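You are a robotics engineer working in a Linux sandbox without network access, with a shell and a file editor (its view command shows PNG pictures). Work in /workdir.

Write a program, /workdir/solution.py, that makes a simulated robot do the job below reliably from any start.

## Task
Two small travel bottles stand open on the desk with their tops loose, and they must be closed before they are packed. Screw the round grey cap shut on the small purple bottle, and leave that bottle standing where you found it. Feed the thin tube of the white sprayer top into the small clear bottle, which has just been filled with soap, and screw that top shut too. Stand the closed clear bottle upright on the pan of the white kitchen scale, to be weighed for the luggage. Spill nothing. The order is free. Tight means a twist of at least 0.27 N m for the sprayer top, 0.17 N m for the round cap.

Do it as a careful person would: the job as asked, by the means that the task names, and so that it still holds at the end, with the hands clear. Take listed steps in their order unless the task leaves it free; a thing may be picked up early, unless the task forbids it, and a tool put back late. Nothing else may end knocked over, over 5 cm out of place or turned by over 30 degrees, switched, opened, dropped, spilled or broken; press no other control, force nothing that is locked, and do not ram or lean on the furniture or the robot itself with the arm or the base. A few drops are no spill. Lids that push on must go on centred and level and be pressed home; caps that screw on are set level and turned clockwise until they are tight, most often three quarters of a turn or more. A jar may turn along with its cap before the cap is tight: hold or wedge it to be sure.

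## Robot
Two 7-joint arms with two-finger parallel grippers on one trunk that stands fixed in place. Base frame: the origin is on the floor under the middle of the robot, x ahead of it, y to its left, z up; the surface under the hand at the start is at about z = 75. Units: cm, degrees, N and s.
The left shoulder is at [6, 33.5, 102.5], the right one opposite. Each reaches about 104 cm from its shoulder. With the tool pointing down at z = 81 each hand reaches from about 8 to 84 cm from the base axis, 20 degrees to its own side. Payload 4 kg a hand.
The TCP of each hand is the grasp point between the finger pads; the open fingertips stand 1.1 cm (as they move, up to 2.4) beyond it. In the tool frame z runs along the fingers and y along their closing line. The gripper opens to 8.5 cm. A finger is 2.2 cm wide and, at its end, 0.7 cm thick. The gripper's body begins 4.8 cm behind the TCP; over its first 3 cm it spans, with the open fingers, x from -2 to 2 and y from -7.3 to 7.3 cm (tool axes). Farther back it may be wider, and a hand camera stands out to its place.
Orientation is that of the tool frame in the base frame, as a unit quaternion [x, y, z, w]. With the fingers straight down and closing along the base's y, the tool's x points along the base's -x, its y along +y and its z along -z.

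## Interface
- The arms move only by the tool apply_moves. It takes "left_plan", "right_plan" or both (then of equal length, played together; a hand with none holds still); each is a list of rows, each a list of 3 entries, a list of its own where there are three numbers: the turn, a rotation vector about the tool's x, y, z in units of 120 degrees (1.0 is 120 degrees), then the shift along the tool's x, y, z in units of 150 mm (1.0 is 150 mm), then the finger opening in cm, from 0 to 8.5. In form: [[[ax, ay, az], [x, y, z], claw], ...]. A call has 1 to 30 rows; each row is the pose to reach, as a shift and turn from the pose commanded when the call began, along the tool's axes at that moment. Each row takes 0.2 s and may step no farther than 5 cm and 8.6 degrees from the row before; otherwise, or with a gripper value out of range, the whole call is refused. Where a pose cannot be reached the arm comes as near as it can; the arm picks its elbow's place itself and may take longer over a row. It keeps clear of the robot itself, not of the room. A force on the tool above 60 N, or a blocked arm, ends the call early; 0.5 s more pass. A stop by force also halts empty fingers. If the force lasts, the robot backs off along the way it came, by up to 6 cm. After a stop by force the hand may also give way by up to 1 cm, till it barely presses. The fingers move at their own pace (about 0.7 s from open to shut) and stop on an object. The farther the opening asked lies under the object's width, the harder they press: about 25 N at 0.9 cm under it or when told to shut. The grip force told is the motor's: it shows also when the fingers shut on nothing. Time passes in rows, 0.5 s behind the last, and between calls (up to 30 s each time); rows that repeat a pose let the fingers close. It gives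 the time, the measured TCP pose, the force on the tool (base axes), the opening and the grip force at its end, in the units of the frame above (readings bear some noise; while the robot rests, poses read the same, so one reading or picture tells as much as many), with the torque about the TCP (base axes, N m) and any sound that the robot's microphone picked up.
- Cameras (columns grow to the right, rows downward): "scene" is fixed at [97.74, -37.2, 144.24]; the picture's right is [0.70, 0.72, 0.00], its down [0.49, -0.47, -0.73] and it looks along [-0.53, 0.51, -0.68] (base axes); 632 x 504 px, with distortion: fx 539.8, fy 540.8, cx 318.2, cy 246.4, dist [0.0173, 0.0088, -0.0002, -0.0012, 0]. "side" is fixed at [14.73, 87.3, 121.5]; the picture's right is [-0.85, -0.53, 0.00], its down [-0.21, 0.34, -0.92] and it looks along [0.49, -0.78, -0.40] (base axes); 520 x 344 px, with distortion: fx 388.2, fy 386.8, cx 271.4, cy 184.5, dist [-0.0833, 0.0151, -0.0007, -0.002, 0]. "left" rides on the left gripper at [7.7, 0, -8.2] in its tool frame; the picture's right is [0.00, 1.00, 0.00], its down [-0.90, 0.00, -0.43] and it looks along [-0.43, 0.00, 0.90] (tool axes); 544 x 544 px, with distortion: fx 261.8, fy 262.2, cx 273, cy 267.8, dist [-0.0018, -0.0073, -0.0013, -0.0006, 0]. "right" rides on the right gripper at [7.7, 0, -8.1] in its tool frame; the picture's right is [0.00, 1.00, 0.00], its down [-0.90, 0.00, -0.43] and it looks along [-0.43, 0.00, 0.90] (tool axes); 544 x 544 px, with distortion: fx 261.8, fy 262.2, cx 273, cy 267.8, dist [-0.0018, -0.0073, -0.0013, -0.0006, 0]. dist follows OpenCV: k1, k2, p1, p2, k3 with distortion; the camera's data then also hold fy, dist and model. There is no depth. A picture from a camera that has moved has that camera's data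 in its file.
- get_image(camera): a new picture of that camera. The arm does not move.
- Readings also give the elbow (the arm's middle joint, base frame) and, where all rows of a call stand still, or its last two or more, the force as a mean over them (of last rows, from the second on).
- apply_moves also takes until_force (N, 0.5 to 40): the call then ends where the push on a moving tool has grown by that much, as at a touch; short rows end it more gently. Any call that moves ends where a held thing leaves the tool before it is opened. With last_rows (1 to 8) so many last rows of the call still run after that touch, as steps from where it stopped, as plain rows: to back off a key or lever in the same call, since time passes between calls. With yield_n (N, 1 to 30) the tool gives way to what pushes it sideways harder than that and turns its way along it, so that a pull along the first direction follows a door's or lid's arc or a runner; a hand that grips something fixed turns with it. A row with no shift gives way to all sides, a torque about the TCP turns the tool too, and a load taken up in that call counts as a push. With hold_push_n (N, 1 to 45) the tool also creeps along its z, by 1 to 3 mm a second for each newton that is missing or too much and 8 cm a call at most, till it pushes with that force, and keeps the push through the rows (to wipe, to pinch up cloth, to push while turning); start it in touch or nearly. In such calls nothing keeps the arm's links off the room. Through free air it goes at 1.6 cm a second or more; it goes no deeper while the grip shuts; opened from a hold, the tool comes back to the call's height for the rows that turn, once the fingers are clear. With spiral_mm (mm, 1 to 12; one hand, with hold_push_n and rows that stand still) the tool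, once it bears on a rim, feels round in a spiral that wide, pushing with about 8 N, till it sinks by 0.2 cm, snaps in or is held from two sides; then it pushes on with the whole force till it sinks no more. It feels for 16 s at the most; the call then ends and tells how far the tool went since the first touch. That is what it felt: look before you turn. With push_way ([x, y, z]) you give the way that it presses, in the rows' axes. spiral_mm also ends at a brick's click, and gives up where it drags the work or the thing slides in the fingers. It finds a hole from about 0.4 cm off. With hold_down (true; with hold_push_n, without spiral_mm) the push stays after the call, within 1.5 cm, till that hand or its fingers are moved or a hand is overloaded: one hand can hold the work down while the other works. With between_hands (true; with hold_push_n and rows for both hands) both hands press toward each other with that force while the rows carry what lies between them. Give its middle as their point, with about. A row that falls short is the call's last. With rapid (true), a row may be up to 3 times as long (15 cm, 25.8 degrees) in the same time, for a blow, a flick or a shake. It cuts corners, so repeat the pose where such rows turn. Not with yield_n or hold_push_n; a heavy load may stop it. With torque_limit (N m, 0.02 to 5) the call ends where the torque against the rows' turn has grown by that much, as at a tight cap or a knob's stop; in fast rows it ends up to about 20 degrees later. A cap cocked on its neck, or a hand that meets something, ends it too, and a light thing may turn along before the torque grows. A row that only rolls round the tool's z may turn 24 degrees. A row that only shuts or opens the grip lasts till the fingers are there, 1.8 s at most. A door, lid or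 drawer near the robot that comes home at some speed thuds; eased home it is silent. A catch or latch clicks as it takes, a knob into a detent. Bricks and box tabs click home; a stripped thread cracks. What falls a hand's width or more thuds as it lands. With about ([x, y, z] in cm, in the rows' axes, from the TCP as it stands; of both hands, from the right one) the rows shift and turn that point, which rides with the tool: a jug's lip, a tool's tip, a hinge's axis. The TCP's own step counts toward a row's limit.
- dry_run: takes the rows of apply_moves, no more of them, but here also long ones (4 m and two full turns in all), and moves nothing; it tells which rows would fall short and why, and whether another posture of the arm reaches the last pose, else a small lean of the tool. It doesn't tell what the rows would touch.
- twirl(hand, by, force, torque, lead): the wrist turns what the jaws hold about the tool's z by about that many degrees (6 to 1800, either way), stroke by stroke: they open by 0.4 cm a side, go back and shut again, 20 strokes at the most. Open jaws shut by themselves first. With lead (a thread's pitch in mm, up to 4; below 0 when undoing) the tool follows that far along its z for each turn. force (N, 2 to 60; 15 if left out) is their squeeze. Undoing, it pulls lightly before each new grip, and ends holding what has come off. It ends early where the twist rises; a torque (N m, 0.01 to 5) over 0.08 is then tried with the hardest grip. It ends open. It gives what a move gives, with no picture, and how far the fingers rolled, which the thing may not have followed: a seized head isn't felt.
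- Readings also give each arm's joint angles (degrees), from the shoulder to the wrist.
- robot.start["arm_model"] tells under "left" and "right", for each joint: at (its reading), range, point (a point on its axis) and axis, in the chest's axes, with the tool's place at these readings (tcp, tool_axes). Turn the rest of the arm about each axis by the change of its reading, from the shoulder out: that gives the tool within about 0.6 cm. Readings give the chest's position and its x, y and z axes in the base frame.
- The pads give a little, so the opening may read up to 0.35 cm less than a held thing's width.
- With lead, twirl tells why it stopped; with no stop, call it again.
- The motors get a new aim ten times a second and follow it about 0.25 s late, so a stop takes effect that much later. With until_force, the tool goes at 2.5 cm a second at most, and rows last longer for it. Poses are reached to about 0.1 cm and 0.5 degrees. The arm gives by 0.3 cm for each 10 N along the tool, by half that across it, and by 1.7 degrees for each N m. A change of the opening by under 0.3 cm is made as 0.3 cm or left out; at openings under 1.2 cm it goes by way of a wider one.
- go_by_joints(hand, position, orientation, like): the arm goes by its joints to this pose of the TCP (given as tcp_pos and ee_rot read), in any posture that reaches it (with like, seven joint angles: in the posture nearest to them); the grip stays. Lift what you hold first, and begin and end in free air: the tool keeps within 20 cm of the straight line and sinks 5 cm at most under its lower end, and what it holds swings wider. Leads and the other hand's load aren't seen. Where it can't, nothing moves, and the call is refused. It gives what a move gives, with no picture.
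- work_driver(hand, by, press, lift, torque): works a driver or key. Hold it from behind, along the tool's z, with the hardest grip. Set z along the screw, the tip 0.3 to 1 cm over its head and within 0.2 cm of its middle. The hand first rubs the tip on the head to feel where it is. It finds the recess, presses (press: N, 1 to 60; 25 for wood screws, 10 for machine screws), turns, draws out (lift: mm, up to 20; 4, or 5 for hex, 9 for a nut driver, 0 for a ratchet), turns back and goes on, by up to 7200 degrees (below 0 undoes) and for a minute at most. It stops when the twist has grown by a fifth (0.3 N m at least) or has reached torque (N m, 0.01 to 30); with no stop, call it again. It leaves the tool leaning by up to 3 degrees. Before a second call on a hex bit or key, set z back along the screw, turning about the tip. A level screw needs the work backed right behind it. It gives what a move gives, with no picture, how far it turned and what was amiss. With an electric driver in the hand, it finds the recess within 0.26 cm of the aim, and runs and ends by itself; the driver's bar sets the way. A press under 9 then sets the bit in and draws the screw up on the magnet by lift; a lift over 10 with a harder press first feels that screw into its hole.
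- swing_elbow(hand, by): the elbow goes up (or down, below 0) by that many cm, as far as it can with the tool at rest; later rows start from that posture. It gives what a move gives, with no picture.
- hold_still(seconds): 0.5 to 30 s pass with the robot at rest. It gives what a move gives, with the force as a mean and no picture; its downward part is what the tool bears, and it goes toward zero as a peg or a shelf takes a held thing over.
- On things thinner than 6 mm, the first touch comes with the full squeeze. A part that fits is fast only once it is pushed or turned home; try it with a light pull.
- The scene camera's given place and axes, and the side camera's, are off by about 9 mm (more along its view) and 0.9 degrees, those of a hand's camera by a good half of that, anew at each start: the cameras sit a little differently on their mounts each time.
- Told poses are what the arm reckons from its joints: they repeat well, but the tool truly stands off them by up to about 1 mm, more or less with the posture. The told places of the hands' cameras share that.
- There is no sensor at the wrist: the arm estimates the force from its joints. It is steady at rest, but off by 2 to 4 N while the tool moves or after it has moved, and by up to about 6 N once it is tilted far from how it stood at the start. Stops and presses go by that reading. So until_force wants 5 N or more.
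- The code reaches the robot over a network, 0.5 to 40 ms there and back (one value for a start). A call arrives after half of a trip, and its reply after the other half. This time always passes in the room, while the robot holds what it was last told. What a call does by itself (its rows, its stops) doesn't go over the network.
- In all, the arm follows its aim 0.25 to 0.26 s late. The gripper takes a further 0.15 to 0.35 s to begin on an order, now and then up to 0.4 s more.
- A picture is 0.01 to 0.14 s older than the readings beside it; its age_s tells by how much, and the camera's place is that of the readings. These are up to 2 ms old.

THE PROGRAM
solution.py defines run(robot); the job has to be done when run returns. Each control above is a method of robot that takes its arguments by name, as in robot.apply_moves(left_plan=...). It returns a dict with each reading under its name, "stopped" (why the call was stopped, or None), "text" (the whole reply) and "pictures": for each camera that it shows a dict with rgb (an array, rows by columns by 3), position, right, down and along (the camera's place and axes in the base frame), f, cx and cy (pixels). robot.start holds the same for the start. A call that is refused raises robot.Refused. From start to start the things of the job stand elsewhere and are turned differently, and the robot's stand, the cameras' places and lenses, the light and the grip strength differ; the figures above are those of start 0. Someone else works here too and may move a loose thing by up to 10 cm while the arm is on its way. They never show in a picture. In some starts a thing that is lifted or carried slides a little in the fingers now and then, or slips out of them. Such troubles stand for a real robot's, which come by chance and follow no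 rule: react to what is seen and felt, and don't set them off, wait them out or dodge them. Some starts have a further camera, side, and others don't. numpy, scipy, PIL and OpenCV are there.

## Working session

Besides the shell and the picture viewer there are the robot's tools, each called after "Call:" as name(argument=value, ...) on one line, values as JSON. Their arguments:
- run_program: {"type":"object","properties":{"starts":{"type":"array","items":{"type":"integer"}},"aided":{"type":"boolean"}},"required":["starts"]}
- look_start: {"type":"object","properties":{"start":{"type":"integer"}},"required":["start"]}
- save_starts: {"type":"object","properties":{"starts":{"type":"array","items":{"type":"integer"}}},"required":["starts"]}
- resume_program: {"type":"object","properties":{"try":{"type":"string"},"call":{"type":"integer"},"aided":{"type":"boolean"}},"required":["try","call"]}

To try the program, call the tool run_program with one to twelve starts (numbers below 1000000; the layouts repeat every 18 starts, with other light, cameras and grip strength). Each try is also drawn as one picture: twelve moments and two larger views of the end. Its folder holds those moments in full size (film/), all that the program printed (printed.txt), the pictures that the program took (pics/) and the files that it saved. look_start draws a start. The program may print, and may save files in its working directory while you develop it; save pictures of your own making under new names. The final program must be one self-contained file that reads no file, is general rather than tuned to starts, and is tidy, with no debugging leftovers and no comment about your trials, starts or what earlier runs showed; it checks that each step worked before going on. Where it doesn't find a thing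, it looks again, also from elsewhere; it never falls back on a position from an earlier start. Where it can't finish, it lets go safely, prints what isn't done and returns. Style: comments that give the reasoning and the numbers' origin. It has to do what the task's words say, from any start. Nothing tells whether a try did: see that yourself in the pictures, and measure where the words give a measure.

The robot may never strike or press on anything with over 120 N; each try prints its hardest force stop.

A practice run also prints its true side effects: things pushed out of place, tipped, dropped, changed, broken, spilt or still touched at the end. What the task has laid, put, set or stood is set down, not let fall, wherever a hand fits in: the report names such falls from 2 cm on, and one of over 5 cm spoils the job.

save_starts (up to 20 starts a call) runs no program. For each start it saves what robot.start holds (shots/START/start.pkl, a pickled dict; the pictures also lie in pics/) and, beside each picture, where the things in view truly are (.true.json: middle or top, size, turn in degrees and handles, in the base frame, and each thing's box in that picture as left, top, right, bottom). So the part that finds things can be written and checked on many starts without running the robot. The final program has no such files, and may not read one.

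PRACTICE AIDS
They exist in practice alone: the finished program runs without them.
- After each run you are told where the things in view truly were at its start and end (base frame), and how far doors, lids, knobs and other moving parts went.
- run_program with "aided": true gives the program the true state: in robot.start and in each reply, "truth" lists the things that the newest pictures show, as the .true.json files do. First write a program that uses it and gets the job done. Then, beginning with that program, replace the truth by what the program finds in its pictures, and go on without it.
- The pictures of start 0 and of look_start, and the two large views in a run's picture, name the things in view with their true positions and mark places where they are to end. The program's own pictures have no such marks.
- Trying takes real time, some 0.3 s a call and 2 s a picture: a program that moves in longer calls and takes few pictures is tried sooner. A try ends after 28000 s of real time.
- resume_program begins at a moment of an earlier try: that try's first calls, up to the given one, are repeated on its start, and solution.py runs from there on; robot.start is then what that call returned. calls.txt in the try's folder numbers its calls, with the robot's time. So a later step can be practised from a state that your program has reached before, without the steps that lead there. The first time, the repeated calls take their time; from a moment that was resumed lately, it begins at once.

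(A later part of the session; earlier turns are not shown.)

Call:
run_program(starts=[100003,250011,400014,555555,700001,812345,930002,999999], aided=true)

```text
start 100003: the program ran to its end; ended at 437 s after 177 calls; force stops 0; side effects: none; picture: runs/033_start100003/film.png
truly, at the start (base frame, cm): cooling lotion bottle middle [66.9, 28.1, 78.7], turned -141.0 degrees; travel spray bottle middle [78.9, -11.2, 78.9], turned -41.0 degrees; kitchen scale pan top [64.8, 40.4, 76.8], turned -90.0 degrees; round cap middle [57.0, -12.0, 76.5], turned -90.0 degrees; kitchen scale tare button middle [54.4, 34.9, 76.9], slid to -0.0 (shut 0.0, open 0.2); kitchen scale middle [63.0, 40.4, 75.9], turned -90.0 degrees; clear sprayer hood middle [71.5, -7.1, 76.1], turned -24.0 degrees; sprayer button middle [71.5, -7.2, 76.1], slid to -0.0 (shut 0.0, open 0.4); sprayer top middle [74.1, -3.3, 76.6], turned -24.0 degrees; right desk drawer middle [64.0, -5.3, 64.9], slid to 0.0 (shut 0.0, open 35.0)
truly, at the end (base frame, cm): cooling lotion bottle middle [66.9, 28.1, 78.7], turned -144.0 degrees; travel spray bottle middle [64.9, 40.5, 80.7], turned -62.0 degrees; kitchen scale pan top [64.8, 40.4, 76.8], turned -90.0 degrees; clear sprayer hood middle [64.9, 40.5, 86.1], turned -67.0 degrees; sprayer button middle [64.9, 40.5, 86.3], slid to -0.0 (shut 0.0, open 0.4); sprayer top middle [64.9, 40.5, 81.6], turned -67.0 degrees; kitchen scale tare button middle [54.4, 34.9, 76.9], slid to -0.0 (shut 0.0, open 0.2); kitchen scale middle [63.0, 40.4, 75.9], turned -90.0 degrees; round cap middle [66.9, 28.1, 82.9], turned 37.0 degrees; tissue middle [85.8, 48.0, 75.4], its own corners [[81.0, 57.9, 75.0], [77.9, 39.3, 75.4],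 [83.8, 46.2, 76.1], [94.7, 55.4, 75.1]], 85% lying open; crumpled tissue middle [87.2, 26.9, 75.7], its own corners [[80.5, 28.2, 76.0], [85.8, 20.5, 75.8], [93.8, 24.9, 75.6], [90.3, 33.6, 75.5]], 74% lying open; pocket tissue pack middle [81.8, 65.2, 76.1], turned 10.0 degrees; hair tie crimp middle [93.3, 38.0, 75.2], turned 135.0 degrees; hair tie middle [93.5, 36.5, 75.2]
truly, parts that move: kitchen scale tare button slides from 0 (shut) to 2 (open) mm: -0 at the start, -0 to -0 on the way, -0 at the end; sprayer button slides from 0 (shut) to 4 (open) mm: -0 at the start, -0 to -0 on the way, -0 at the end; right desk drawer slides from 0 (shut) to 350 (open) mm: 0 at the start, 0 to 0 on the way, 0 at the end; left desk drawer slides from 0 (shut) to 350 (open) mm: 0 at the start, 0 to 0 on the way, 0 at the end; hand soap pump slides from 0 (shut) to 13 (open) mm: -0 at the start, -0 to -0 on the way, -0 at the end; lamp neck turns from -25 (shut) to 20 (open) degrees: 0 at the start, 0 to 0 on the way, 0 at the end

start 250011: the program ran to its end; ended at 412 s after 172 calls; force stops 0; side effects: none; picture: runs/033_start250011/film.png
truly, at the start (base frame, cm): cooling lotion bottle middle [62.5, 6.3, 78.7], turned 104.0 degrees; travel spray bottle middle [90.4, 1.7, 78.9], turned 91.0 degrees; kitchen scale pan top [55.0, 24.0, 76.8], turned -90.0 degrees; kitchen scale tare button middle [44.6, 18.5, 76.9], slid to -0.0 (shut 0.0, open 0.2); kitchen scale middle [53.2, 24.0, 75.9], turned -90.0 degrees; round cap middle [57.0, -12.0, 76.5], turned -90.0 degrees; clear sprayer hood middle [71.5, -7.1, 76.1], turned -24.0 degrees; sprayer button middle [71.5, -7.2, 76.1], slid to -0.0 (shut 0.0, open 0.4)
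truly, at the end (base frame, cm): cooling lotion bottle middle [62.5, 6.2, 78.7], turned 106.0 degrees; travel spray bottle middle [55.0, 23.8, 80.7], turned 136.0 degrees; kitchen scale pan top [55.0, 24.0, 76.8], turned -90.0 degrees; clear sprayer hood middle [55.0, 23.8, 86.1], turned 18.0 degrees; sprayer button middle [55.0, 23.8, 86.3], slid to -0.0 (shut 0.0, open 0.4); sprayer top middle [55.0, 23.8, 81.6], turned 18.0 degrees; kitchen scale tare button middle [44.6, 18.5, 76.9], slid to -0.0 (shut 0.0, open 0.2); kitchen scale middle [53.2, 24.0, 75.9], turned -90.0 degrees; round cap middle [62.5, 6.2, 82.9], turned -137.0 degrees; right desk drawer middle [64.0, -5.3, 64.9], slid to 0.0 (shut 0.0, open 35.0); crumpled tissue middle [87.2, 26.9, 75.7], its own corners [[80.5, 28.2, 76.0], [85.8, 20.5, 75.8], [93.8, 24.9, 75.6], [90.3, 33.6, 75.5]], 74% lying open
truly, parts that move: kitchen scale tare button slides from 0 (shut) to 2 (open) mm: -0 at the start, -0 to -0 on the way, -0 at the end; sprayer button slides from 0 (shut) to 4 (open) mm: -0 at the start, -0 to -0 on the way, -0 at the end; right desk drawer slides from 0 (shut) to 350 (open) mm: 0 at the start, 0 to 0 on the way, 0 at the end; left desk drawer slides from 0 (shut) to 350 (open) mm: 0 at the start, 0 to 0 on the way, 0 at the end; laptop lid turns from 0 (shut) to 135 (open) degrees: -0 at the start, -0 to -0 on the way, -0 at the end; hand soap pump slides from 0 (shut) to 13 (open) mm: -0 at the start, -0 to -0 on the way, -0 at the end

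start 400014: the program ran to its end; ended at 424 s after 171 calls; force stops 0; side effects: none; picture: runs/033_start400014/film.png
truly, at the start (base frame, cm): cooling lotion bottle middle [61.6, 26.1, 78.7], turned -15.0 degrees; travel spray bottle middle [71.3, -15.9, 78.9], turned -140.0 degrees; kitchen scale pan top [59.8, 47.2, 76.8], turned -90.0 degrees; kitchen scale tare button middle [49.4, 41.7, 76.9], slid to -0.0 (shut 0.0, open 0.2); round cap middle [52.0, -7.0, 76.5], turned -90.0 degrees; kitchen scale middle [58.0, 47.2, 75.9], turned -90.0 degrees; clear sprayer hood middle [66.5, -2.1, 76.1], turned -24.0 degrees; sprayer button middle [66.5, -2.2, 76.1], slid to -0.0 (shut 0.0, open 0.4); sprayer top middle [69.1, 1.7, 76.6], turned -24.0 degrees
truly, at the end (base frame, cm): cooling lotion bottle middle [61.4, 26.1, 78.7], turned -23.0 degrees; travel spray bottle middle [59.7, 47.4, 80.7], turned -128.0 degrees; kitchen scale pan top [59.8, 47.2, 76.8], turned -90.0 degrees; clear sprayer hood middle [59.7, 47.4, 86.1], turned -51.0 degrees; sprayer button middle [59.7, 47.4, 86.3], slid to -0.0 (shut 0.0, open 0.4); sprayer top middle [59.7, 47.4, 81.6], turned -51.0 degrees; kitchen scale tare button middle [49.4, 41.7, 76.9], slid to -0.0 (shut 0.0, open 0.2); kitchen scale middle [58.0, 47.2, 75.9], turned -90.0 degrees; round cap middle [61.4, 26.1, 82.9], turned 32.0 degrees; tissue middle [80.8, 53.0, 75.4], its own corners [[76.0, 62.9, 75.0], [72.9, 44.3, 75.4], [78.8, 51.2, 76.1], [89.7, 60.4, 75.1]], 85% lying open; pocket tissue pack middle [76.8, 70.2, 76.1], turned 10.0 degrees; crumpled tissue middle [82.2, 31.9, 75.7], its own corners [[75.5, 33.2, 76.0], [80.8, 25.5, 75.8], [88.8, 29.9, 75.6], [85.3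, 38.6, 75.5]], 74% lying open; hair tie middle [88.5, 41.5, 75.2]
truly, parts that move: kitchen scale tare button slides from 0 (shut) to 2 (open) mm: -0 at the start, -0 to -0 on the way, -0 at the end; sprayer button slides from 0 (shut) to 4 (open) mm: -0 at the start, -0 to -0 on the way, -0 at the end; right desk drawer slides from 0 (shut) to 350 (open) mm: 0 at the start, 0 to 0 on the way, 0 at the end; hand soap pump slides from 0 (shut) to 13 (open) mm: -0 at the start, -0 to -0 on the way, -0 at the end; laptop lid turns from 0 (shut) to 135 (open) degrees: -0 at the start, -0 to -0 on the way, -0 at the end

start 555555: the program ran to its end; ended at 421 s after 187 calls; force stops 0; side effects: none; picture: runs/033_start555555/film.png
truly, at the start (base frame, cm): cooling lotion bottle middle [44.5, -7.9, 78.7], turned -68.0 degrees; travel spray bottle middle [81.2, 1.4, 78.9], turned 166.0 degrees; kitchen scale pan top [59.8, 5.3, 76.8], turned -90.0 degrees; round cap middle [52.0, -17.0, 76.5], turned -90.0 degrees; clear sprayer hood middle [66.5, -12.1, 76.1], turned -24.0 degrees; sprayer button middle [66.5, -12.2, 76.1], slid to -0.0 (shut 0.0, open 0.4); kitchen scale tare button middle [49.4, -0.2, 76.9], slid to -0.0 (shut 0.0, open 0.2); sprayer top middle [69.1, -8.3, 76.6], turned -24.0 degrees; kitchen scale middle [58.0, 5.3, 75.9], turned -90.0 degrees; right desk drawer middle [59.0, -10.3, 64.9], slid to 0.0 (shut 0.0, open 35.0); hand soap pump middle [92.6, -28.6, 93.7], slid to -0.0 (shut 0.0, open 1.3)
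truly, at the end (base frame, cm): cooling lotion bottle middle [44.4, -7.9, 78.7], turned -70.0 degrees; travel spray bottle middle [60.0, 5.4, 80.7], turned -162.0 degrees; kitchen scale pan top [59.8, 5.3, 76.8], turned -90.0 degrees; round cap middle [44.4, -7.9, 82.9], turned -103.0 degrees; kitchen scale tare button middle [49.4, -0.2, 76.9], slid to -0.0 (shut 0.0, open 0.2); clear sprayer hood middle [60.0, 5.4, 86.1], turned 143.0 degrees; sprayer button middle [60.0, 5.4, 86.3], slid to -0.0 (shut 0.0, open 0.4); sprayer top middle [60.0, 5.4, 81.6], turned 143.0 degrees; kitchen scale middle [58.0, 5.3, 75.9], turned -90.0 degrees; crumpled tissue middle [82.2, 21.9, 75.7], its own corners [[75.5, 23.2, 76.0], [80.8, 15.4, 75.8], [88.8, 19.9, 75.6], [85.3, 28.6, 75.5]], 74% lying open
truly, parts that move: sprayer button slides from 0 (shut) to 4 (open) mm: -0 at the start, -0 to -0 on the way, -0 at the end; kitchen scale tare button slides from 0 (shut) to 2 (open) mm: -0 at the start, -0 to -0 on the way, -0 at the end; right desk drawer slides from 0 (shut) to 350 (open) mm: 0 at the start, 0 to 0 on the way, 0 at the end; hand soap pump slides from 0 (shut) to 13 (open) mm: -0 at the start, -0 to -0 on the way, -0 at the end; left desk drawer slides from 0 (shut) to 350 (open) mm: 0 at the start, 0 to 0 on the way, 0 at the end; laptop lid turns from 0 (shut) to 135 (open) degrees: -0 at the start, -0 to -0 on the way, -0 at the end

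start 700001: the program ran to its end; ended at 601 s after 268 calls; force stops 0; side effects: none; picture: runs/033_start700001/film.png
truly, at the start (base frame, cm): cooling lotion bottle middle [42.8, 19.9, 78.7], turned 51.0 degrees; travel spray bottle middle [74.6, -5.6, 78.9], turned -100.0 degrees; kitchen scale pan top [59.8, 30.3, 76.8], turned -90.0 degrees; round cap middle [52.0, -12.0, 76.5], turned -90.0 degrees; kitchen scale tare button middle [49.4, 24.8, 76.9], slid to -0.0 (shut 0.0, open 0.2); clear sprayer hood middle [66.5, -7.1, 76.1], turned -24.0 degrees; sprayer button middle [66.5, -7.2, 76.1], slid to -0.0 (shut 0.0, open 0.4); sprayer top middle [69.1, -3.3, 76.6], turned -24.0 degrees; kitchen scale middle [58.0, 30.3, 75.9], turned -90.0 degrees
truly, at the end (base frame, cm): cooling lotion bottle middle [42.7, 19.8, 78.7], turned 40.0 degrees; travel spray bottle middle [60.0, 30.3, 80.7], turned -50.0 degrees; kitchen scale pan top [59.8, 30.3, 76.8], turned -90.0 degrees; clear sprayer hood middle [60.0, 30.3, 86.1], turned 17.0 degrees; sprayer button middle [60.0, 30.3, 86.3], slid to -0.0 (shut 0.0, open 0.4); sprayer top middle [60.0, 30.3, 81.6], turned 17.0 degrees; round cap middle [42.7, 19.8, 82.9], turned -111.0 degrees; kitchen scale tare button middle [49.4, 24.8, 76.9], slid to -0.0 (shut 0.0, open 0.2); kitchen scale middle [58.0, 30.3, 75.9], turned -90.0 degrees; crumpled tissue middle [82.2, 26.9, 75.7], its own corners [[75.5, 28.2, 76.0], [80.8, 20.4, 75.8], [88.8, 24.9, 75.6], [85.3, 33.6, 75.5]], 74% lying open; tissue middle [80.8, 47.9, 75.4], its own corners [[76.0, 57.9, 75.0], [72.9, 39.3, 75.4], [78.8, 46.2, 76.1], [89.7, 55.4, 75.1]], 85% lying open; left desk drawer middle [59.0, 59.6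, 64.9], slid to 0.0 (shut 0.0, open 35.0); hair tie middle [88.5, 36.5, 75.2]
truly, parts that move: kitchen scale tare button slides from 0 (shut) to 2 (open) mm: -0 at the start, -0 to -0 on the way, -0 at the end; sprayer button slides from 0 (shut) to 4 (open) mm: -0 at the start, -0 to -0 on the way, -0 at the end; right desk drawer slides from 0 (shut) to 350 (open) mm: 0 at the start, 0 to 0 on the way, 0 at the end; left desk drawer slides from 0 (shut) to 350 (open) mm: 0 at the start, 0 to 0 on the way, 0 at the end; laptop lid turns from 0 (shut) to 135 (open) degrees: -0 at the start, -0 to -0 on the way, -0 at the end; hand soap pump slides from 0 (shut) to 13 (open) mm: -0 at the start, -0 to -0 on the way, -0 at the end
Trouble in closing the purple bottle: no way to the top of the purple bottle
Trouble in closing the purple bottle: no way to the top of the purple bottle

start 812345: the program ran to its end; ended at 454 s after 194 calls; force stops 0; side effects: none; picture: runs/033_start812345/film.png
truly, at the start (base frame, cm): cooling lotion bottle middle [44.5, -17.6, 78.7], turned 137.0 degrees; travel spray bottle middle [77.5, -29.3, 78.9], turned 139.0 degrees; kitchen scale pan top [59.8, 5.1, 76.8], turned -90.0 degrees; kitchen scale tare button middle [49.4, -0.4, 76.9], slid to -0.0 (shut 0.0, open 0.2); kitchen scale middle [58.0, 5.1, 75.9], turned -90.0 degrees; round cap middle [52.0, -17.0, 76.5], turned -90.0 degrees; clear sprayer hood middle [66.5, -12.1, 76.1], turned -24.0 degrees; sprayer button middle [66.5, -12.2, 76.1], slid to -0.0 (shut 0.0, open 0.4); sprayer top middle [69.1, -8.3, 76.6], turned -24.0 degrees
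truly, at the end (base frame, cm): cooling lotion bottle middle [44.5, -17.5, 78.7], turned 132.0 degrees; travel spray bottle middle [59.6, 5.4, 80.7], turned 98.0 degrees; kitchen scale pan top [59.8, 5.1, 76.8], turned -90.0 degrees; kitchen scale tare button middle [49.4, -0.4, 76.9], slid to -0.0 (shut 0.0, open 0.2); clear sprayer hood middle [59.6, 5.4, 86.1], turned -73.0 degrees; sprayer button middle [59.6, 5.4, 86.3], slid to -0.0 (shut 0.0, open 0.4); sprayer top middle [59.6, 5.4, 81.6], turned -73.0 degrees; kitchen scale middle [58.0, 5.1, 75.9], turned -90.0 degrees; round cap middle [44.5, -17.5, 82.9], turned -162.0 degrees; crumpled tissue middle [82.2, 21.9, 75.7], its own corners [[75.5, 23.2, 76.0], [80.8, 15.4, 75.8], [88.8, 19.9, 75.6], [85.3, 28.6, 75.5]], 74% lying open
truly, parts that move: kitchen scale tare button slides from 0 (shut) to 2 (open) mm: -0 at the start, -0 to -0 on the way, -0 at the end; sprayer button slides from 0 (shut) to 4 (open) mm: -0 at the start, -0 to -0 on the way, -0 at the end; left desk drawer slides from 0 (shut) to 350 (open) mm: 0 at the start, 0 to 0 on the way, 0 at the end; laptop lid turns from 0 (shut) to 135 (open) degrees: -0 at the start, -0 to -0 on the way, -0 at the end; right desk drawer slides from 0 (shut) to 350 (open) mm: 0 at the start, 0 to 0 on the way, 0 at the end; hand soap pump slides from 0 (shut) to 13 (open) mm: -0 at the start, -0 to -0 on the way, -0 at the end

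start 930002: the program ran to its end; ended at 570 s after 268 calls; force stops 0; side effects: none; picture: runs/033_start930002/film.png
truly, at the start (base frame, cm): cooling lotion bottle middle [62.7, -18.2, 78.7], turned -78.0 degrees; travel spray bottle middle [74.6, -29.0, 78.9], turned -109.0 degrees; kitchen scale pan top [59.8, 10.1, 76.8], turned -90.0 degrees; kitchen scale tare button middle [49.4, 4.6, 76.9], slid to -0.0 (shut 0.0, open 0.2); kitchen scale middle [58.0, 10.1, 75.9], turned -90.0 degrees; round cap middle [52.0, -17.0, 76.5], turned -90.0 degrees; right desk drawer middle [59.0, -10.3, 64.9], slid to 0.0 (shut 0.0, open 35.0)
truly, at the end (base frame, cm): cooling lotion bottle middle [62.6, -18.1, 78.7], turned -73.0 degrees; travel spray bottle middle [59.9, 10.3, 80.7], turned -116.0 degrees; kitchen scale pan top [59.8, 10.1, 76.8], turned -90.0 degrees; kitchen scale tare button middle [49.4, 4.6, 76.9], slid to -0.0 (shut 0.0, open 0.2); clear sprayer hood middle [59.9, 10.3, 86.1], turned 103.0 degrees; sprayer button middle [59.9, 10.3, 86.3], slid to -0.0 (shut 0.0, open 0.4); sprayer top middle [59.9, 10.3, 81.6], turned 103.0 degrees; kitchen scale middle [58.0, 10.1, 75.9], turned -90.0 degrees; round cap middle [62.6, -18.1, 82.9], turned 29.0 degrees; crumpled tissue middle [82.2, 21.9, 75.7], its own corners [[75.5, 23.2, 76.0], [80.8, 15.4, 75.8], [88.8, 19.9, 75.6], [85.3, 28.6, 75.5]], 74% lying open
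truly, parts that move: kitchen scale tare button slides from 0 (shut) to 2 (open) mm: -0 at the start, -0 to -0 on the way, -0 at the end; right desk drawer slides from 0 (shut) to 350 (open) mm: 0 at the start, 0 to 0 on the way, 0 at the end; sprayer button slides from 0 (shut) to 4 (open) mm: -0 at the start, -0 to -0 on the way, -0 at the end; left desk drawer slides from 0 (shut) to 350 (open) mm: 0 at the start, 0 to 0 on the way, 0 at the end; laptop lid turns from 0 (shut) to 135 (open) degrees: -0 at the start, -0 to -0 on the way, -0 at the end; hand soap pump slides from 0 (shut) to 13 (open) mm: -0 at the start, -0 to -0 on the way, -0 at the end
Trouble in closing the clear bottle: no free way for the right arm

start 999999: the program ran to its end; ended at 427 s after 177 calls; force stops 0; side effects: none; picture: runs/033_start999999/film.png
truly, at the start (base frame, cm): cooling lotion bottle middle [62.5, 6.3, 78.7], turned 104.0 degrees; travel spray bottle middle [90.4, 1.7, 78.9], turned 91.0 degrees; kitchen scale pan top [55.0, 24.0, 76.8], turned -90.0 degrees; kitchen scale tare button middle [44.6, 18.5, 76.9], slid to -0.0 (shut 0.0, open 0.2); round cap middle [57.0, -12.0, 76.5], turned -90.0 degrees; kitchen scale middle [53.2, 24.0, 75.9], turned -90.0 degrees; clear sprayer hood middle [71.5, -7.1, 76.1], turned -24.0 degrees; sprayer button middle [71.5, -7.2, 76.1], slid to -0.0 (shut 0.0, open 0.4); sprayer top middle [74.1, -3.3, 76.6], turned -24.0 degrees
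truly, at the end (base frame, cm): cooling lotion bottle middle [62.5, 6.4, 78.7], turned 105.0 degrees; travel spray bottle middle [55.1, 24.0, 80.7], turned -178.0 degrees; kitchen scale pan top [55.0, 24.0, 76.8], turned -90.0 degrees; clear sprayer hood middle [55.1, 24.0, 86.1], turned 21.0 degrees; sprayer button middle [55.1, 24.0, 86.3], slid to -0.0 (shut 0.0, open 0.4); sprayer top middle [55.1, 24.0, 81.6], turned 21.0 degrees; kitchen scale tare button middle [44.6, 18.5, 76.9], slid to -0.0 (shut 0.0, open 0.2); kitchen scale middle [53.2, 24.0, 75.9], turned -90.0 degrees; round cap middle [62.5, 6.4, 82.9], turned -140.0 degrees; right desk drawer middle [64.0, -5.3, 64.9], slid to 0.0 (shut 0.0, open 35.0); crumpled tissue middle [87.2, 26.9, 75.7], its own corners [[80.5, 28.2, 76.0], [85.8, 20.4, 75.8], [93.8, 24.9, 75.6], [90.3, 33.6, 75.5]], 74% lying open
truly, parts that move: kitchen scale tare button slides from 0 (shut) to 2 (open) mm: -0 at the start, -0 to -0 on the way, -0 at the end; sprayer button slides from 0 (shut) to 4 (open) mm: -0 at the start, -0 to -0 on the way, -0 at the end; right desk drawer slides from 0 (shut) to 350 (open) mm: 0 at the start, 0 to 0 on the way, 0 at the end; left desk drawer slides from 0 (shut) to 350 (open) mm: 0 at the start, 0 to 0 on the way, 0 at the end; hand soap pump slides from 0 (shut) to 13 (open) mm: -0 at the start, -0 to -0 on the way, -0 at the end
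```

```bash
cd /workdir; grep -B7 -A1 "^##" runs/033_start700001/log.txt | cut -c1-140 | head -24; grep -B12 -A3 "^##" runs/033_start930002/log.txt | cut -c1-150; grep "search spr" runs/033_start930002/log.txt; grep -H "WATCH.* in \(left\|right\)" runs/033*/log.txt | cut -c6-170; grep -H "^short\|^floor\|^carried" runs/033*/log.txt | cut -d: -f2 | cut -c1-40 | sort | tr '\n' ';'
```

```text
confirm purple bottle 1.02 [-0.05  0.12  0.  ] err [0.06 0.06]
41 t101 ap l n4 p[39.4 16.9 82.5] q[  72   57    1  121 -113  -68    2] o6.63/0 F[-2 -2  2]  
confirm purple bottle 1.02 [-0.01 -0.1   0.  ] err [ 0.05 -0.03]
43 t103 ap l n3 p[42.1 19.3 78.5] q[  69   63    4  122 -106  -63   -4] o6.63/0 F[-1 -2  1]  
confirm purple bottle 0.94 [-0.06 -0.07  0.  ] err [-0.01 -0.1 ]
45 t105 ap l n1 p[42.1 19.3 78.5] q[  69   63    4  122 -106  -63   -4] o3.17/45 F[-1 -2  1]  
stood 0.81 err [-0.03 -0.05]
## Trouble in closing the purple bottle: no way to the top of the purple bottle
47 t106 ap l n1 p[42.1 19.3 78.5] q[  69   63    4  122 -106  -63   -4] o6.60/0 F[-1 -2  1]  
--
confirm purple bottle 1.03 [0.03 0.16 0.  ] err [0.08 0.06]
90 t183 ap l n4 p[39.4 17.  82.4] q[  72   57    0  121 -112  -68    2] o6.60/0 F[-2 -1  2]  
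confirm purple bottle 1.00 [-0.05 -0.05  0.  ] err [0.04 0.02]
92 t184 ap l n3 p[42.1 19.3 78.5] q[  69   63    4  121 -106  -63   -3] o6.60/0 F[-3 -2  2]  
confirm purple bottle 0.88 [-0.02  0.01  0.  ] err [0.01 0.02]
94 t186 ap l n1 p[42.1 19.3 78.5] q[  69   63    4  121 -106  -63   -3] o3.17/45 F[-3 -2  2]  
stood 0.80 err [-0.02 -0.08]
## Trouble in closing the purple bottle: no way to the top of the purple bottle
96 t187 ap l n1 p[42.1 19.3 78.5] q[  69   63    4  121 -106  -63   -3] o6.60/0 F[-3 -2  2]  
120 t277 ap r n3 p[ 58.9 -31.6  77.8] q[ 11  48  -5 128 -40 -44   8] o4.20/0 F[1 1 0]  
confirm sprayer top 0.68 [-0.01 -0.04 -0.06] err [-0.04  0.03] 0
122 t278 ap r n1 p[ 58.8 -31.7  77.7] q[ 11  48  -5 128 -40 -45   8] o4.25/0 F[1 1 1]  
123 t279 ap r n1 p[ 58.8 -31.7  77.7] q[ 11  48  -5 128 -40 -45   8] o2.45/33 F[1 1 1]  
124 t281 ap r n6 p[ 55.4 -30.4  90.8] q[ 22  24   3 130 -68 -28  35] o2.45/32 F[1 0 0]  
REFUSED it found no way there; nothing moved [ 63. -29.  98.] [  7.  19.   4. 116. -86.   2.  -3.]
REFUSED it found no way there; nothing moved [ 66. -27. 105.] [ 11.  16.  -4. 113. -81. -17. -15.]
REFUSED it found no way there; nothing moved [ 64. -29. 102.] [ -0.  16.  -1. 114. -78.   7. -14.]
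REFUSED it found no way there; nothing moved [ 60. -26.  98.] [ 13.  16.   3. 121. -81.  -6. -21.]
REFUSED it found no way there; nothing moved [ 64. -25.  98.] [  4.  20.  -3. 115. -83.   3. -11.]
125 t284 go r n0 p[ 62.1 -31.   99.5] q[  6  16  -1 120 -69 -11   0] o2.45/33 F[1 2 0]  
REFUSED it found no way there; nothing moved [ 73. -30.  96.] [ -9.  34.   0. 102. -96.  26. -61.]
## Trouble in closing the clear bottle: no free way for the right arm
126 t288 go r n0 p[ 55.4 -30.4  90.7] q[ 21  24   3 130 -67 -28  34] o2.45/32 F[2 0 0]  
127 t289 ap r n4 p[ 58.8 -31.7  79.7] q[ 11  44  -5 128 -42 -42  10] o2.45/33 F[0 1 1]  
128 t291 ap r n10 p[ 58.8 -31.8  77.7] q[ 11  48  -6 128 -40 -45   8] o2.45/33 F[1 0 0]  
search sprayer top [ 66.34 -19.54 200.05] [0.71 0.59 0.59] err [0.12 0.11] -0
search sprayer top [ 59.95 -31.99 339.57] [0.67 0.52 0.51] err [0.06 0.23] -1
033_start400014/log.txt:   WATCH travel spray bottle in left [0.73 0.03 0.69] -> [ 0.36 -0.02  0.33] tilt 2 yaw -128.0
033_start555555/log.txt:   WATCH travel spray bottle in left [-0.07  0.09  1.01] -> [-0.36  0.03  0.78] tilt 4 yaw -170.0
033_start930002/log.txt:   WATCH travel spray bottle in left [ 0.57 -0.05  0.4 ] -> [-0.08 -0.07  0.32] tilt 6 yaw -116.0
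carried 0.23 [-0.15  0.   -0.03] [ 0.01 ;carried 0.28 [ 0.04 -0.    0.  ] [-0.03 ;carried 0.29 [-0.04  0.   -0.18] [-0.01 ;carried 0.30 [-0.04  0.   -0.04] [-0.01 ;carried 0.32 [-0.36  0.   -0.5 ] [ 0.02 ;carried 0.35 [-0.48  0.    0.1 ] [-0.02 ;carried 0.37 [-0.19 -0.   -0.1 ] [ 0.03 ;carried 0.39 [-0.07  0.   -0.03] [-0.01 ;carried 0.40 [-0.12  0.   -0.03] [0.   0;carried 0.49 [0.09 0.   0.21] [-0.   -0.;carried 0.53 [0.   0.   0.25] [-0.01  0.;carried 0.54 [ 0.09 -0.    0.21] [-0.02 ;carried 0.63 [-0.4  -0.    0.21] [-0.06 ;carried 0.65 [-0.01 -0.    0.21] [-0.03 ;carried 0.66 [ 0.05 -0.    0.11] [-0.01 ;floor -0.0008421688259971916;floor -0.021521977176789164;floor -0.036395082255381794;floor -0.037254640968413355;floor -0.06532188817740803;floor -0.0716402034641419;floor -0.12661512957630805;floor -0.12723812550099467;floor -0.1556575124522368;floor -0.19506738176724525;floor -0.31676210193624854;floor 0.01743550830073559;floor 0.038826153945649367;floor 0.07352601883644638;floor 0.09107597469238726;short [0.  0.2 0. ] -0.11;short [0. 0. 0.] -0.00;short [0. 0. 0.] -0.00;short [0. 0. 0.] -0.00;short [0. 0. 0.] -0.00;short [0. 0. 0.] -0.00;short [0. 0. 0.] -0.03;short [0. 0. 0.] -0.04;short [0. 0. 0.] -0.08;short [0. 0. 0.] -0.08;short [0. 0. 0.] -0.10;short [0. 0. 0.] -0.11;short [0. 0. 0.] -0.14;short [0. 0. 0.] 0.01;short [0. 0. 0.] 0.08;short [0. 0. 0.] 0.13;short [0. 0. 0.] 0.43;short [0.17 0.1  0.  ] 0.46;
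```

```bash
cd /workdir; grep -c REFUSED runs/02[3-9]*/log.txt runs/03*/log.txt | grep -v ":0" | cut -c6- | tr '\n' ' '; cat runs/02[3-9]*/log.txt runs/03*/log.txt | grep -c " go "; grep -h -B1 REFUSED runs/028*/log.txt runs/029*/log.txt runs/03[12]*/log.txt | cut -c1-120 | head -30; grep " l n" runs/033_start930002/log.txt | awk '$1<125' | tail -1 | cut -c1-120; cut -c1-300 dev/mc_drop.txt dev/mc_plain.txt
```

```text
023_start34/log.txt:6 023_start47/log.txt:3 025_start35/log.txt:12 025_start40/log.txt:2 025_start48/log.txt:2 025_start50/log.txt:3 028_start66/log.txt:2 029_start58/log.txt:3 029_start68/log.txt:4 032_start11/log.txt:2 032_start12/log.txt:2 032_start4/log.txt:2 033_start930002/log.txt:14 3999
125 t303 ap r n6 p[59.9 -4.6 90.6] q[ 12  34  -3 108  94 -27 -60] o2.44/26 F[0 1 1]  
REFUSED it found no way there; nothing moved [ 74. -18. 102.] [ 14.  28.  -1.  95.  42.  12. -61.]
REFUSED it found no way there; nothing moved [ 78. -28. 115.] [  8.  22.  -2.  89.  59.  17. -63.]
--
118 t258 ap r n6 p[ 60.1 -14.4  90.8] q[ -1  33  -2 110 101 -35 -57] o2.47/32 F[ 2 -1  0]  
REFUSED it found no way there; nothing moved [ 73. -45. 114.] [ -8.  18.  -1.  98.  63.   7. -58.]
REFUSED it found no way there; nothing moved [ 75. -11. 121.] [ 12.  19.  -7.  91.  53.   2. -42.]
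REFUSED it found no way there; nothing moved [ 73. -37. 108.] [ -1.  20.   5. 105.  46.  -5. -35.]
--
57 t122 go r n0 p[ 91.5 -39.9 116.2] q[-10  41 -18  68 -85 -18 -45] o3.08/35 F[ 1  1 -2]  
REFUSED it found no way there; nothing moved [ 84. -11. 107.] [  2.  42. -10.  67. -43.  26. -44.]
REFUSED it found no way there; nothing moved [ 81. -56. 132.] [-22.  25.  -1.  64. -32.  21. -23.]
--
144 t318 go l n0 p[ 61.6 -10.1 104.2] q[  41   27    2   97 -114   -3   25] o2.45/36 F[ 0  0 -2]  
REFUSED it found no way there; nothing moved [ 51. -11.  96.] [  32.   30.    0.  110. -105.   27.  -51.]
145 t320 go l n0 p[ 55.1 -12.3 114.6] q[  38   16   -8  100 -111   -6  -12] o2.45/36 F[ 1  2 -1]  
REFUSED it found no way there; nothing moved [ 51. -11.  96.] [  32.   30.    0.  110. -105.   27.  -51.]
--
550 t907 go r n0 p[ 79.   -2.8 100.8] q[  28   41   -2   80 -104  -18   42] o2.46/34 F[ 0 -1 -2]  
REFUSED it found no way there; nothing moved [ 79.   4. 111.] [ 20.  37.   2.  76. -86.  23.  20.]
REFUSED it found no way there; nothing moved [ 75.   9. 121.] [ 19.  33.  -6.  70. -72.  23.  -4.]
--
484 t813 ap r n6 p[60.1 -4.4 90.8] q[ 12  34  -2 107  95 -27 -62] o2.43/32 F[ 2 -2  2]  
REFUSED it found no way there; nothing moved [ 74. -18. 103.] [ 15.  28.  -1.  94.  43.  12. -63.]
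REFUSED it found no way there; nothing moved [ 78. -28. 116.] [  9.  22.  -1.  88.  59.  17. -64.]
--
252 t392 ap r n6 p[ 60.  -14.6  90.8] q[ -1  33  -1 110 100 -36 -57] o2.43/26 F[ 2  2 -3]  
REFUSED it found no way there; nothing moved [ 73. -45. 114.] [ -8.  18.  -0.  98.  63.   7. -58.]
REFUSED it found no way there; nothing moved [ 75. -12. 121.] [ 12.  19.  -7.  91.  53.   2. -42.]
112 t268 ap l n1 p[ 74.4 -28.4  78.5] q[ 27  92  -1  18 -77  49  98] o2.81/33 F[ 2 -2  0]  
1 ok n189 24s ki[49  4] pu[ 64 -15] cl[76  8] sp[68 -6] ro[ 52 -12] clear bottle->[53.  2. -0.] {('l', 'kitchen scale'): 117} ['clear bottle: the left hand was stopped: the thing left the tool']
6 FAIL n163 11s ki[49 13] pu[50 29] cl[79  2] sp[68 -6] ro[ 52 -12] round cap->[56. 10. 80.]  ['purple bottle: the left arm was stopped: the thing left the tool', 'purple bottle: no two hands get at the purple bottle and its top', 'Not done: purple bottle (no two hands get at the purple bottle and i
18 FAIL n161 12s ki[54 10] pu[48 28] cl[83  0] sp[72 -6] ro[ 57 -12] round cap->[59.  9. 80.]  ['purple bottle: the left arm was stopped: the thing left the tool', 'purple bottle: no two hands get at the purple bottle and its top', 'Not done: purple bottle (no two hands get at the purple bottle and 
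24 FAIL n255 14s ki[49 16] pu[53 -3] cl[78  5] sp[ 68 -10] ro[ 52 -17] sprayer top->[  57.   -5. -110.] {('r', 'clear bottle'): 98} ['clear bottle: the sprayer top does not go on', 'standing the purple bottle: no hand can take it there', 'Not done: standing the purple bottle (no hand can take it the
35 FAIL n136 14s ki[44 35] pu[ 59 -29] cl[79  7] sp[62 -6] ro[ 47 -12] sprayer top->[  68.   -7. -177.]  ['clear bottle: the right arm was stopped: the thing left the tool', 'clear bottle: no two hands get at the clear bottle and its top', 'standing the clear bottle on the scale: it is not closed', 
39 ok n193 15s ki[54  4] pu[ 65 -25] cl[78 13] sp[72 -6] ro[ 57 -12] sprayer top->[  56.   -8. -148.] {('l', 'sprayer top'): 86} ['clear bottle: the right arm was stopped: the thing left the tool']
54 ok n198 10s ki[44 -3] pu[ 50 -34] cl[71 -4] sp[ 62 -10] ro[ 47 -17] sprayer top->[ 49. -13. 153.] {('l', 'sprayer top'): 90} ['clear bottle: the right arm was stopped: the thing left the tool']
75 ok n211 16s ki[44 19] pu[ 41 -13] cl[ 82 -30] sp[ 68 -10] ro[ 52 -17] sprayer top->[ 59.   5. 169.] {('r', 'clear bottle'): 104} ['clear bottle: the sprayer top does not go on']
80 FAIL n190 13s ki[44  5] pu[50 25] cl[79  4] sp[72  0] ro[57 -7] round cap->[57. 10. 70.]  ['purple bottle: the left arm was stopped: the thing left the tool', 'purple bottle: no two hands get at the purple bottle and its top', 'Not done: purple bottle (no two hands get at the purple bottle and it
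84 ok n173 9s ki[49 32] pu[ 62 -15] cl[81  6] sp[68  0] ro[52 -7] round cap->[ 54.   3. -42.] {('r', 'clear bottle'): 134} ['purple bottle: the right hand was stopped: the thing left the tool']
94 ok n154 8s ki[44 21] pu[ 37 -19] cl[68 -8] sp[ 62 -10] ro[ 47 -17] clear bottle->[69. -8. -0.] {('l', 'sprayer top'): 98} ['clear bottle: the right hand was stopped: the thing left the tool']
95 ok n188 9s ki[49  8] pu[50 -8] cl[ 77 -19] sp[68 -6] ro[ 52 -12] round cap->[ 49.  -3. 143.] {('r', 'round cap'): 39} ['purple bottle: the left hand was stopped: the thing left the tool']
142 ok n174 13s ki[37 19] pu[59 10] cl[ 79 -22] sp[ 62 -10] ro[ 47 -17]  ['standing the clear bottle on the scale: no free way for the right arm']
215 FAIL n95 6s ki[45 42] pu[66  4] cl[75 -2] sp[72  0] ro[57 -7]  ['clear bottle: no hand can move the clear bottle', 'standing the clear bottle on the scale: it is not closed', 'Not done: clear bottle (no hand can move the clear bottle)', 'Not done: standing the clear bottle on the scale (it is no
291 ok n136 6s ki[44 22] pu[37 -4] cl[ 65 -22] sp[ 62 -10] ro[ 47 -17] {('r', 'clear bottle'): 96} 
307 ok n168 10s ki[54 24] pu[ 68 -20] cl[ 87 -16] sp[72 -6] ro[ 57 -12]  ['purple bottle: no way to take the round cap']
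309 ok n190 12s ki[40 31] pu[ 56 -24] cl[79 -9] sp[ 68 -10] ro[ 52 -17]  ['purple bottle: no way to take the round cap']
317 ok n182 11s ki[41 41] pu[ 55 -20] cl[ 69 -17] sp[62  0] ro[47 -7]  ['standing the clear bottle on the scale: no way for the clear bottle']
199 of 200
```

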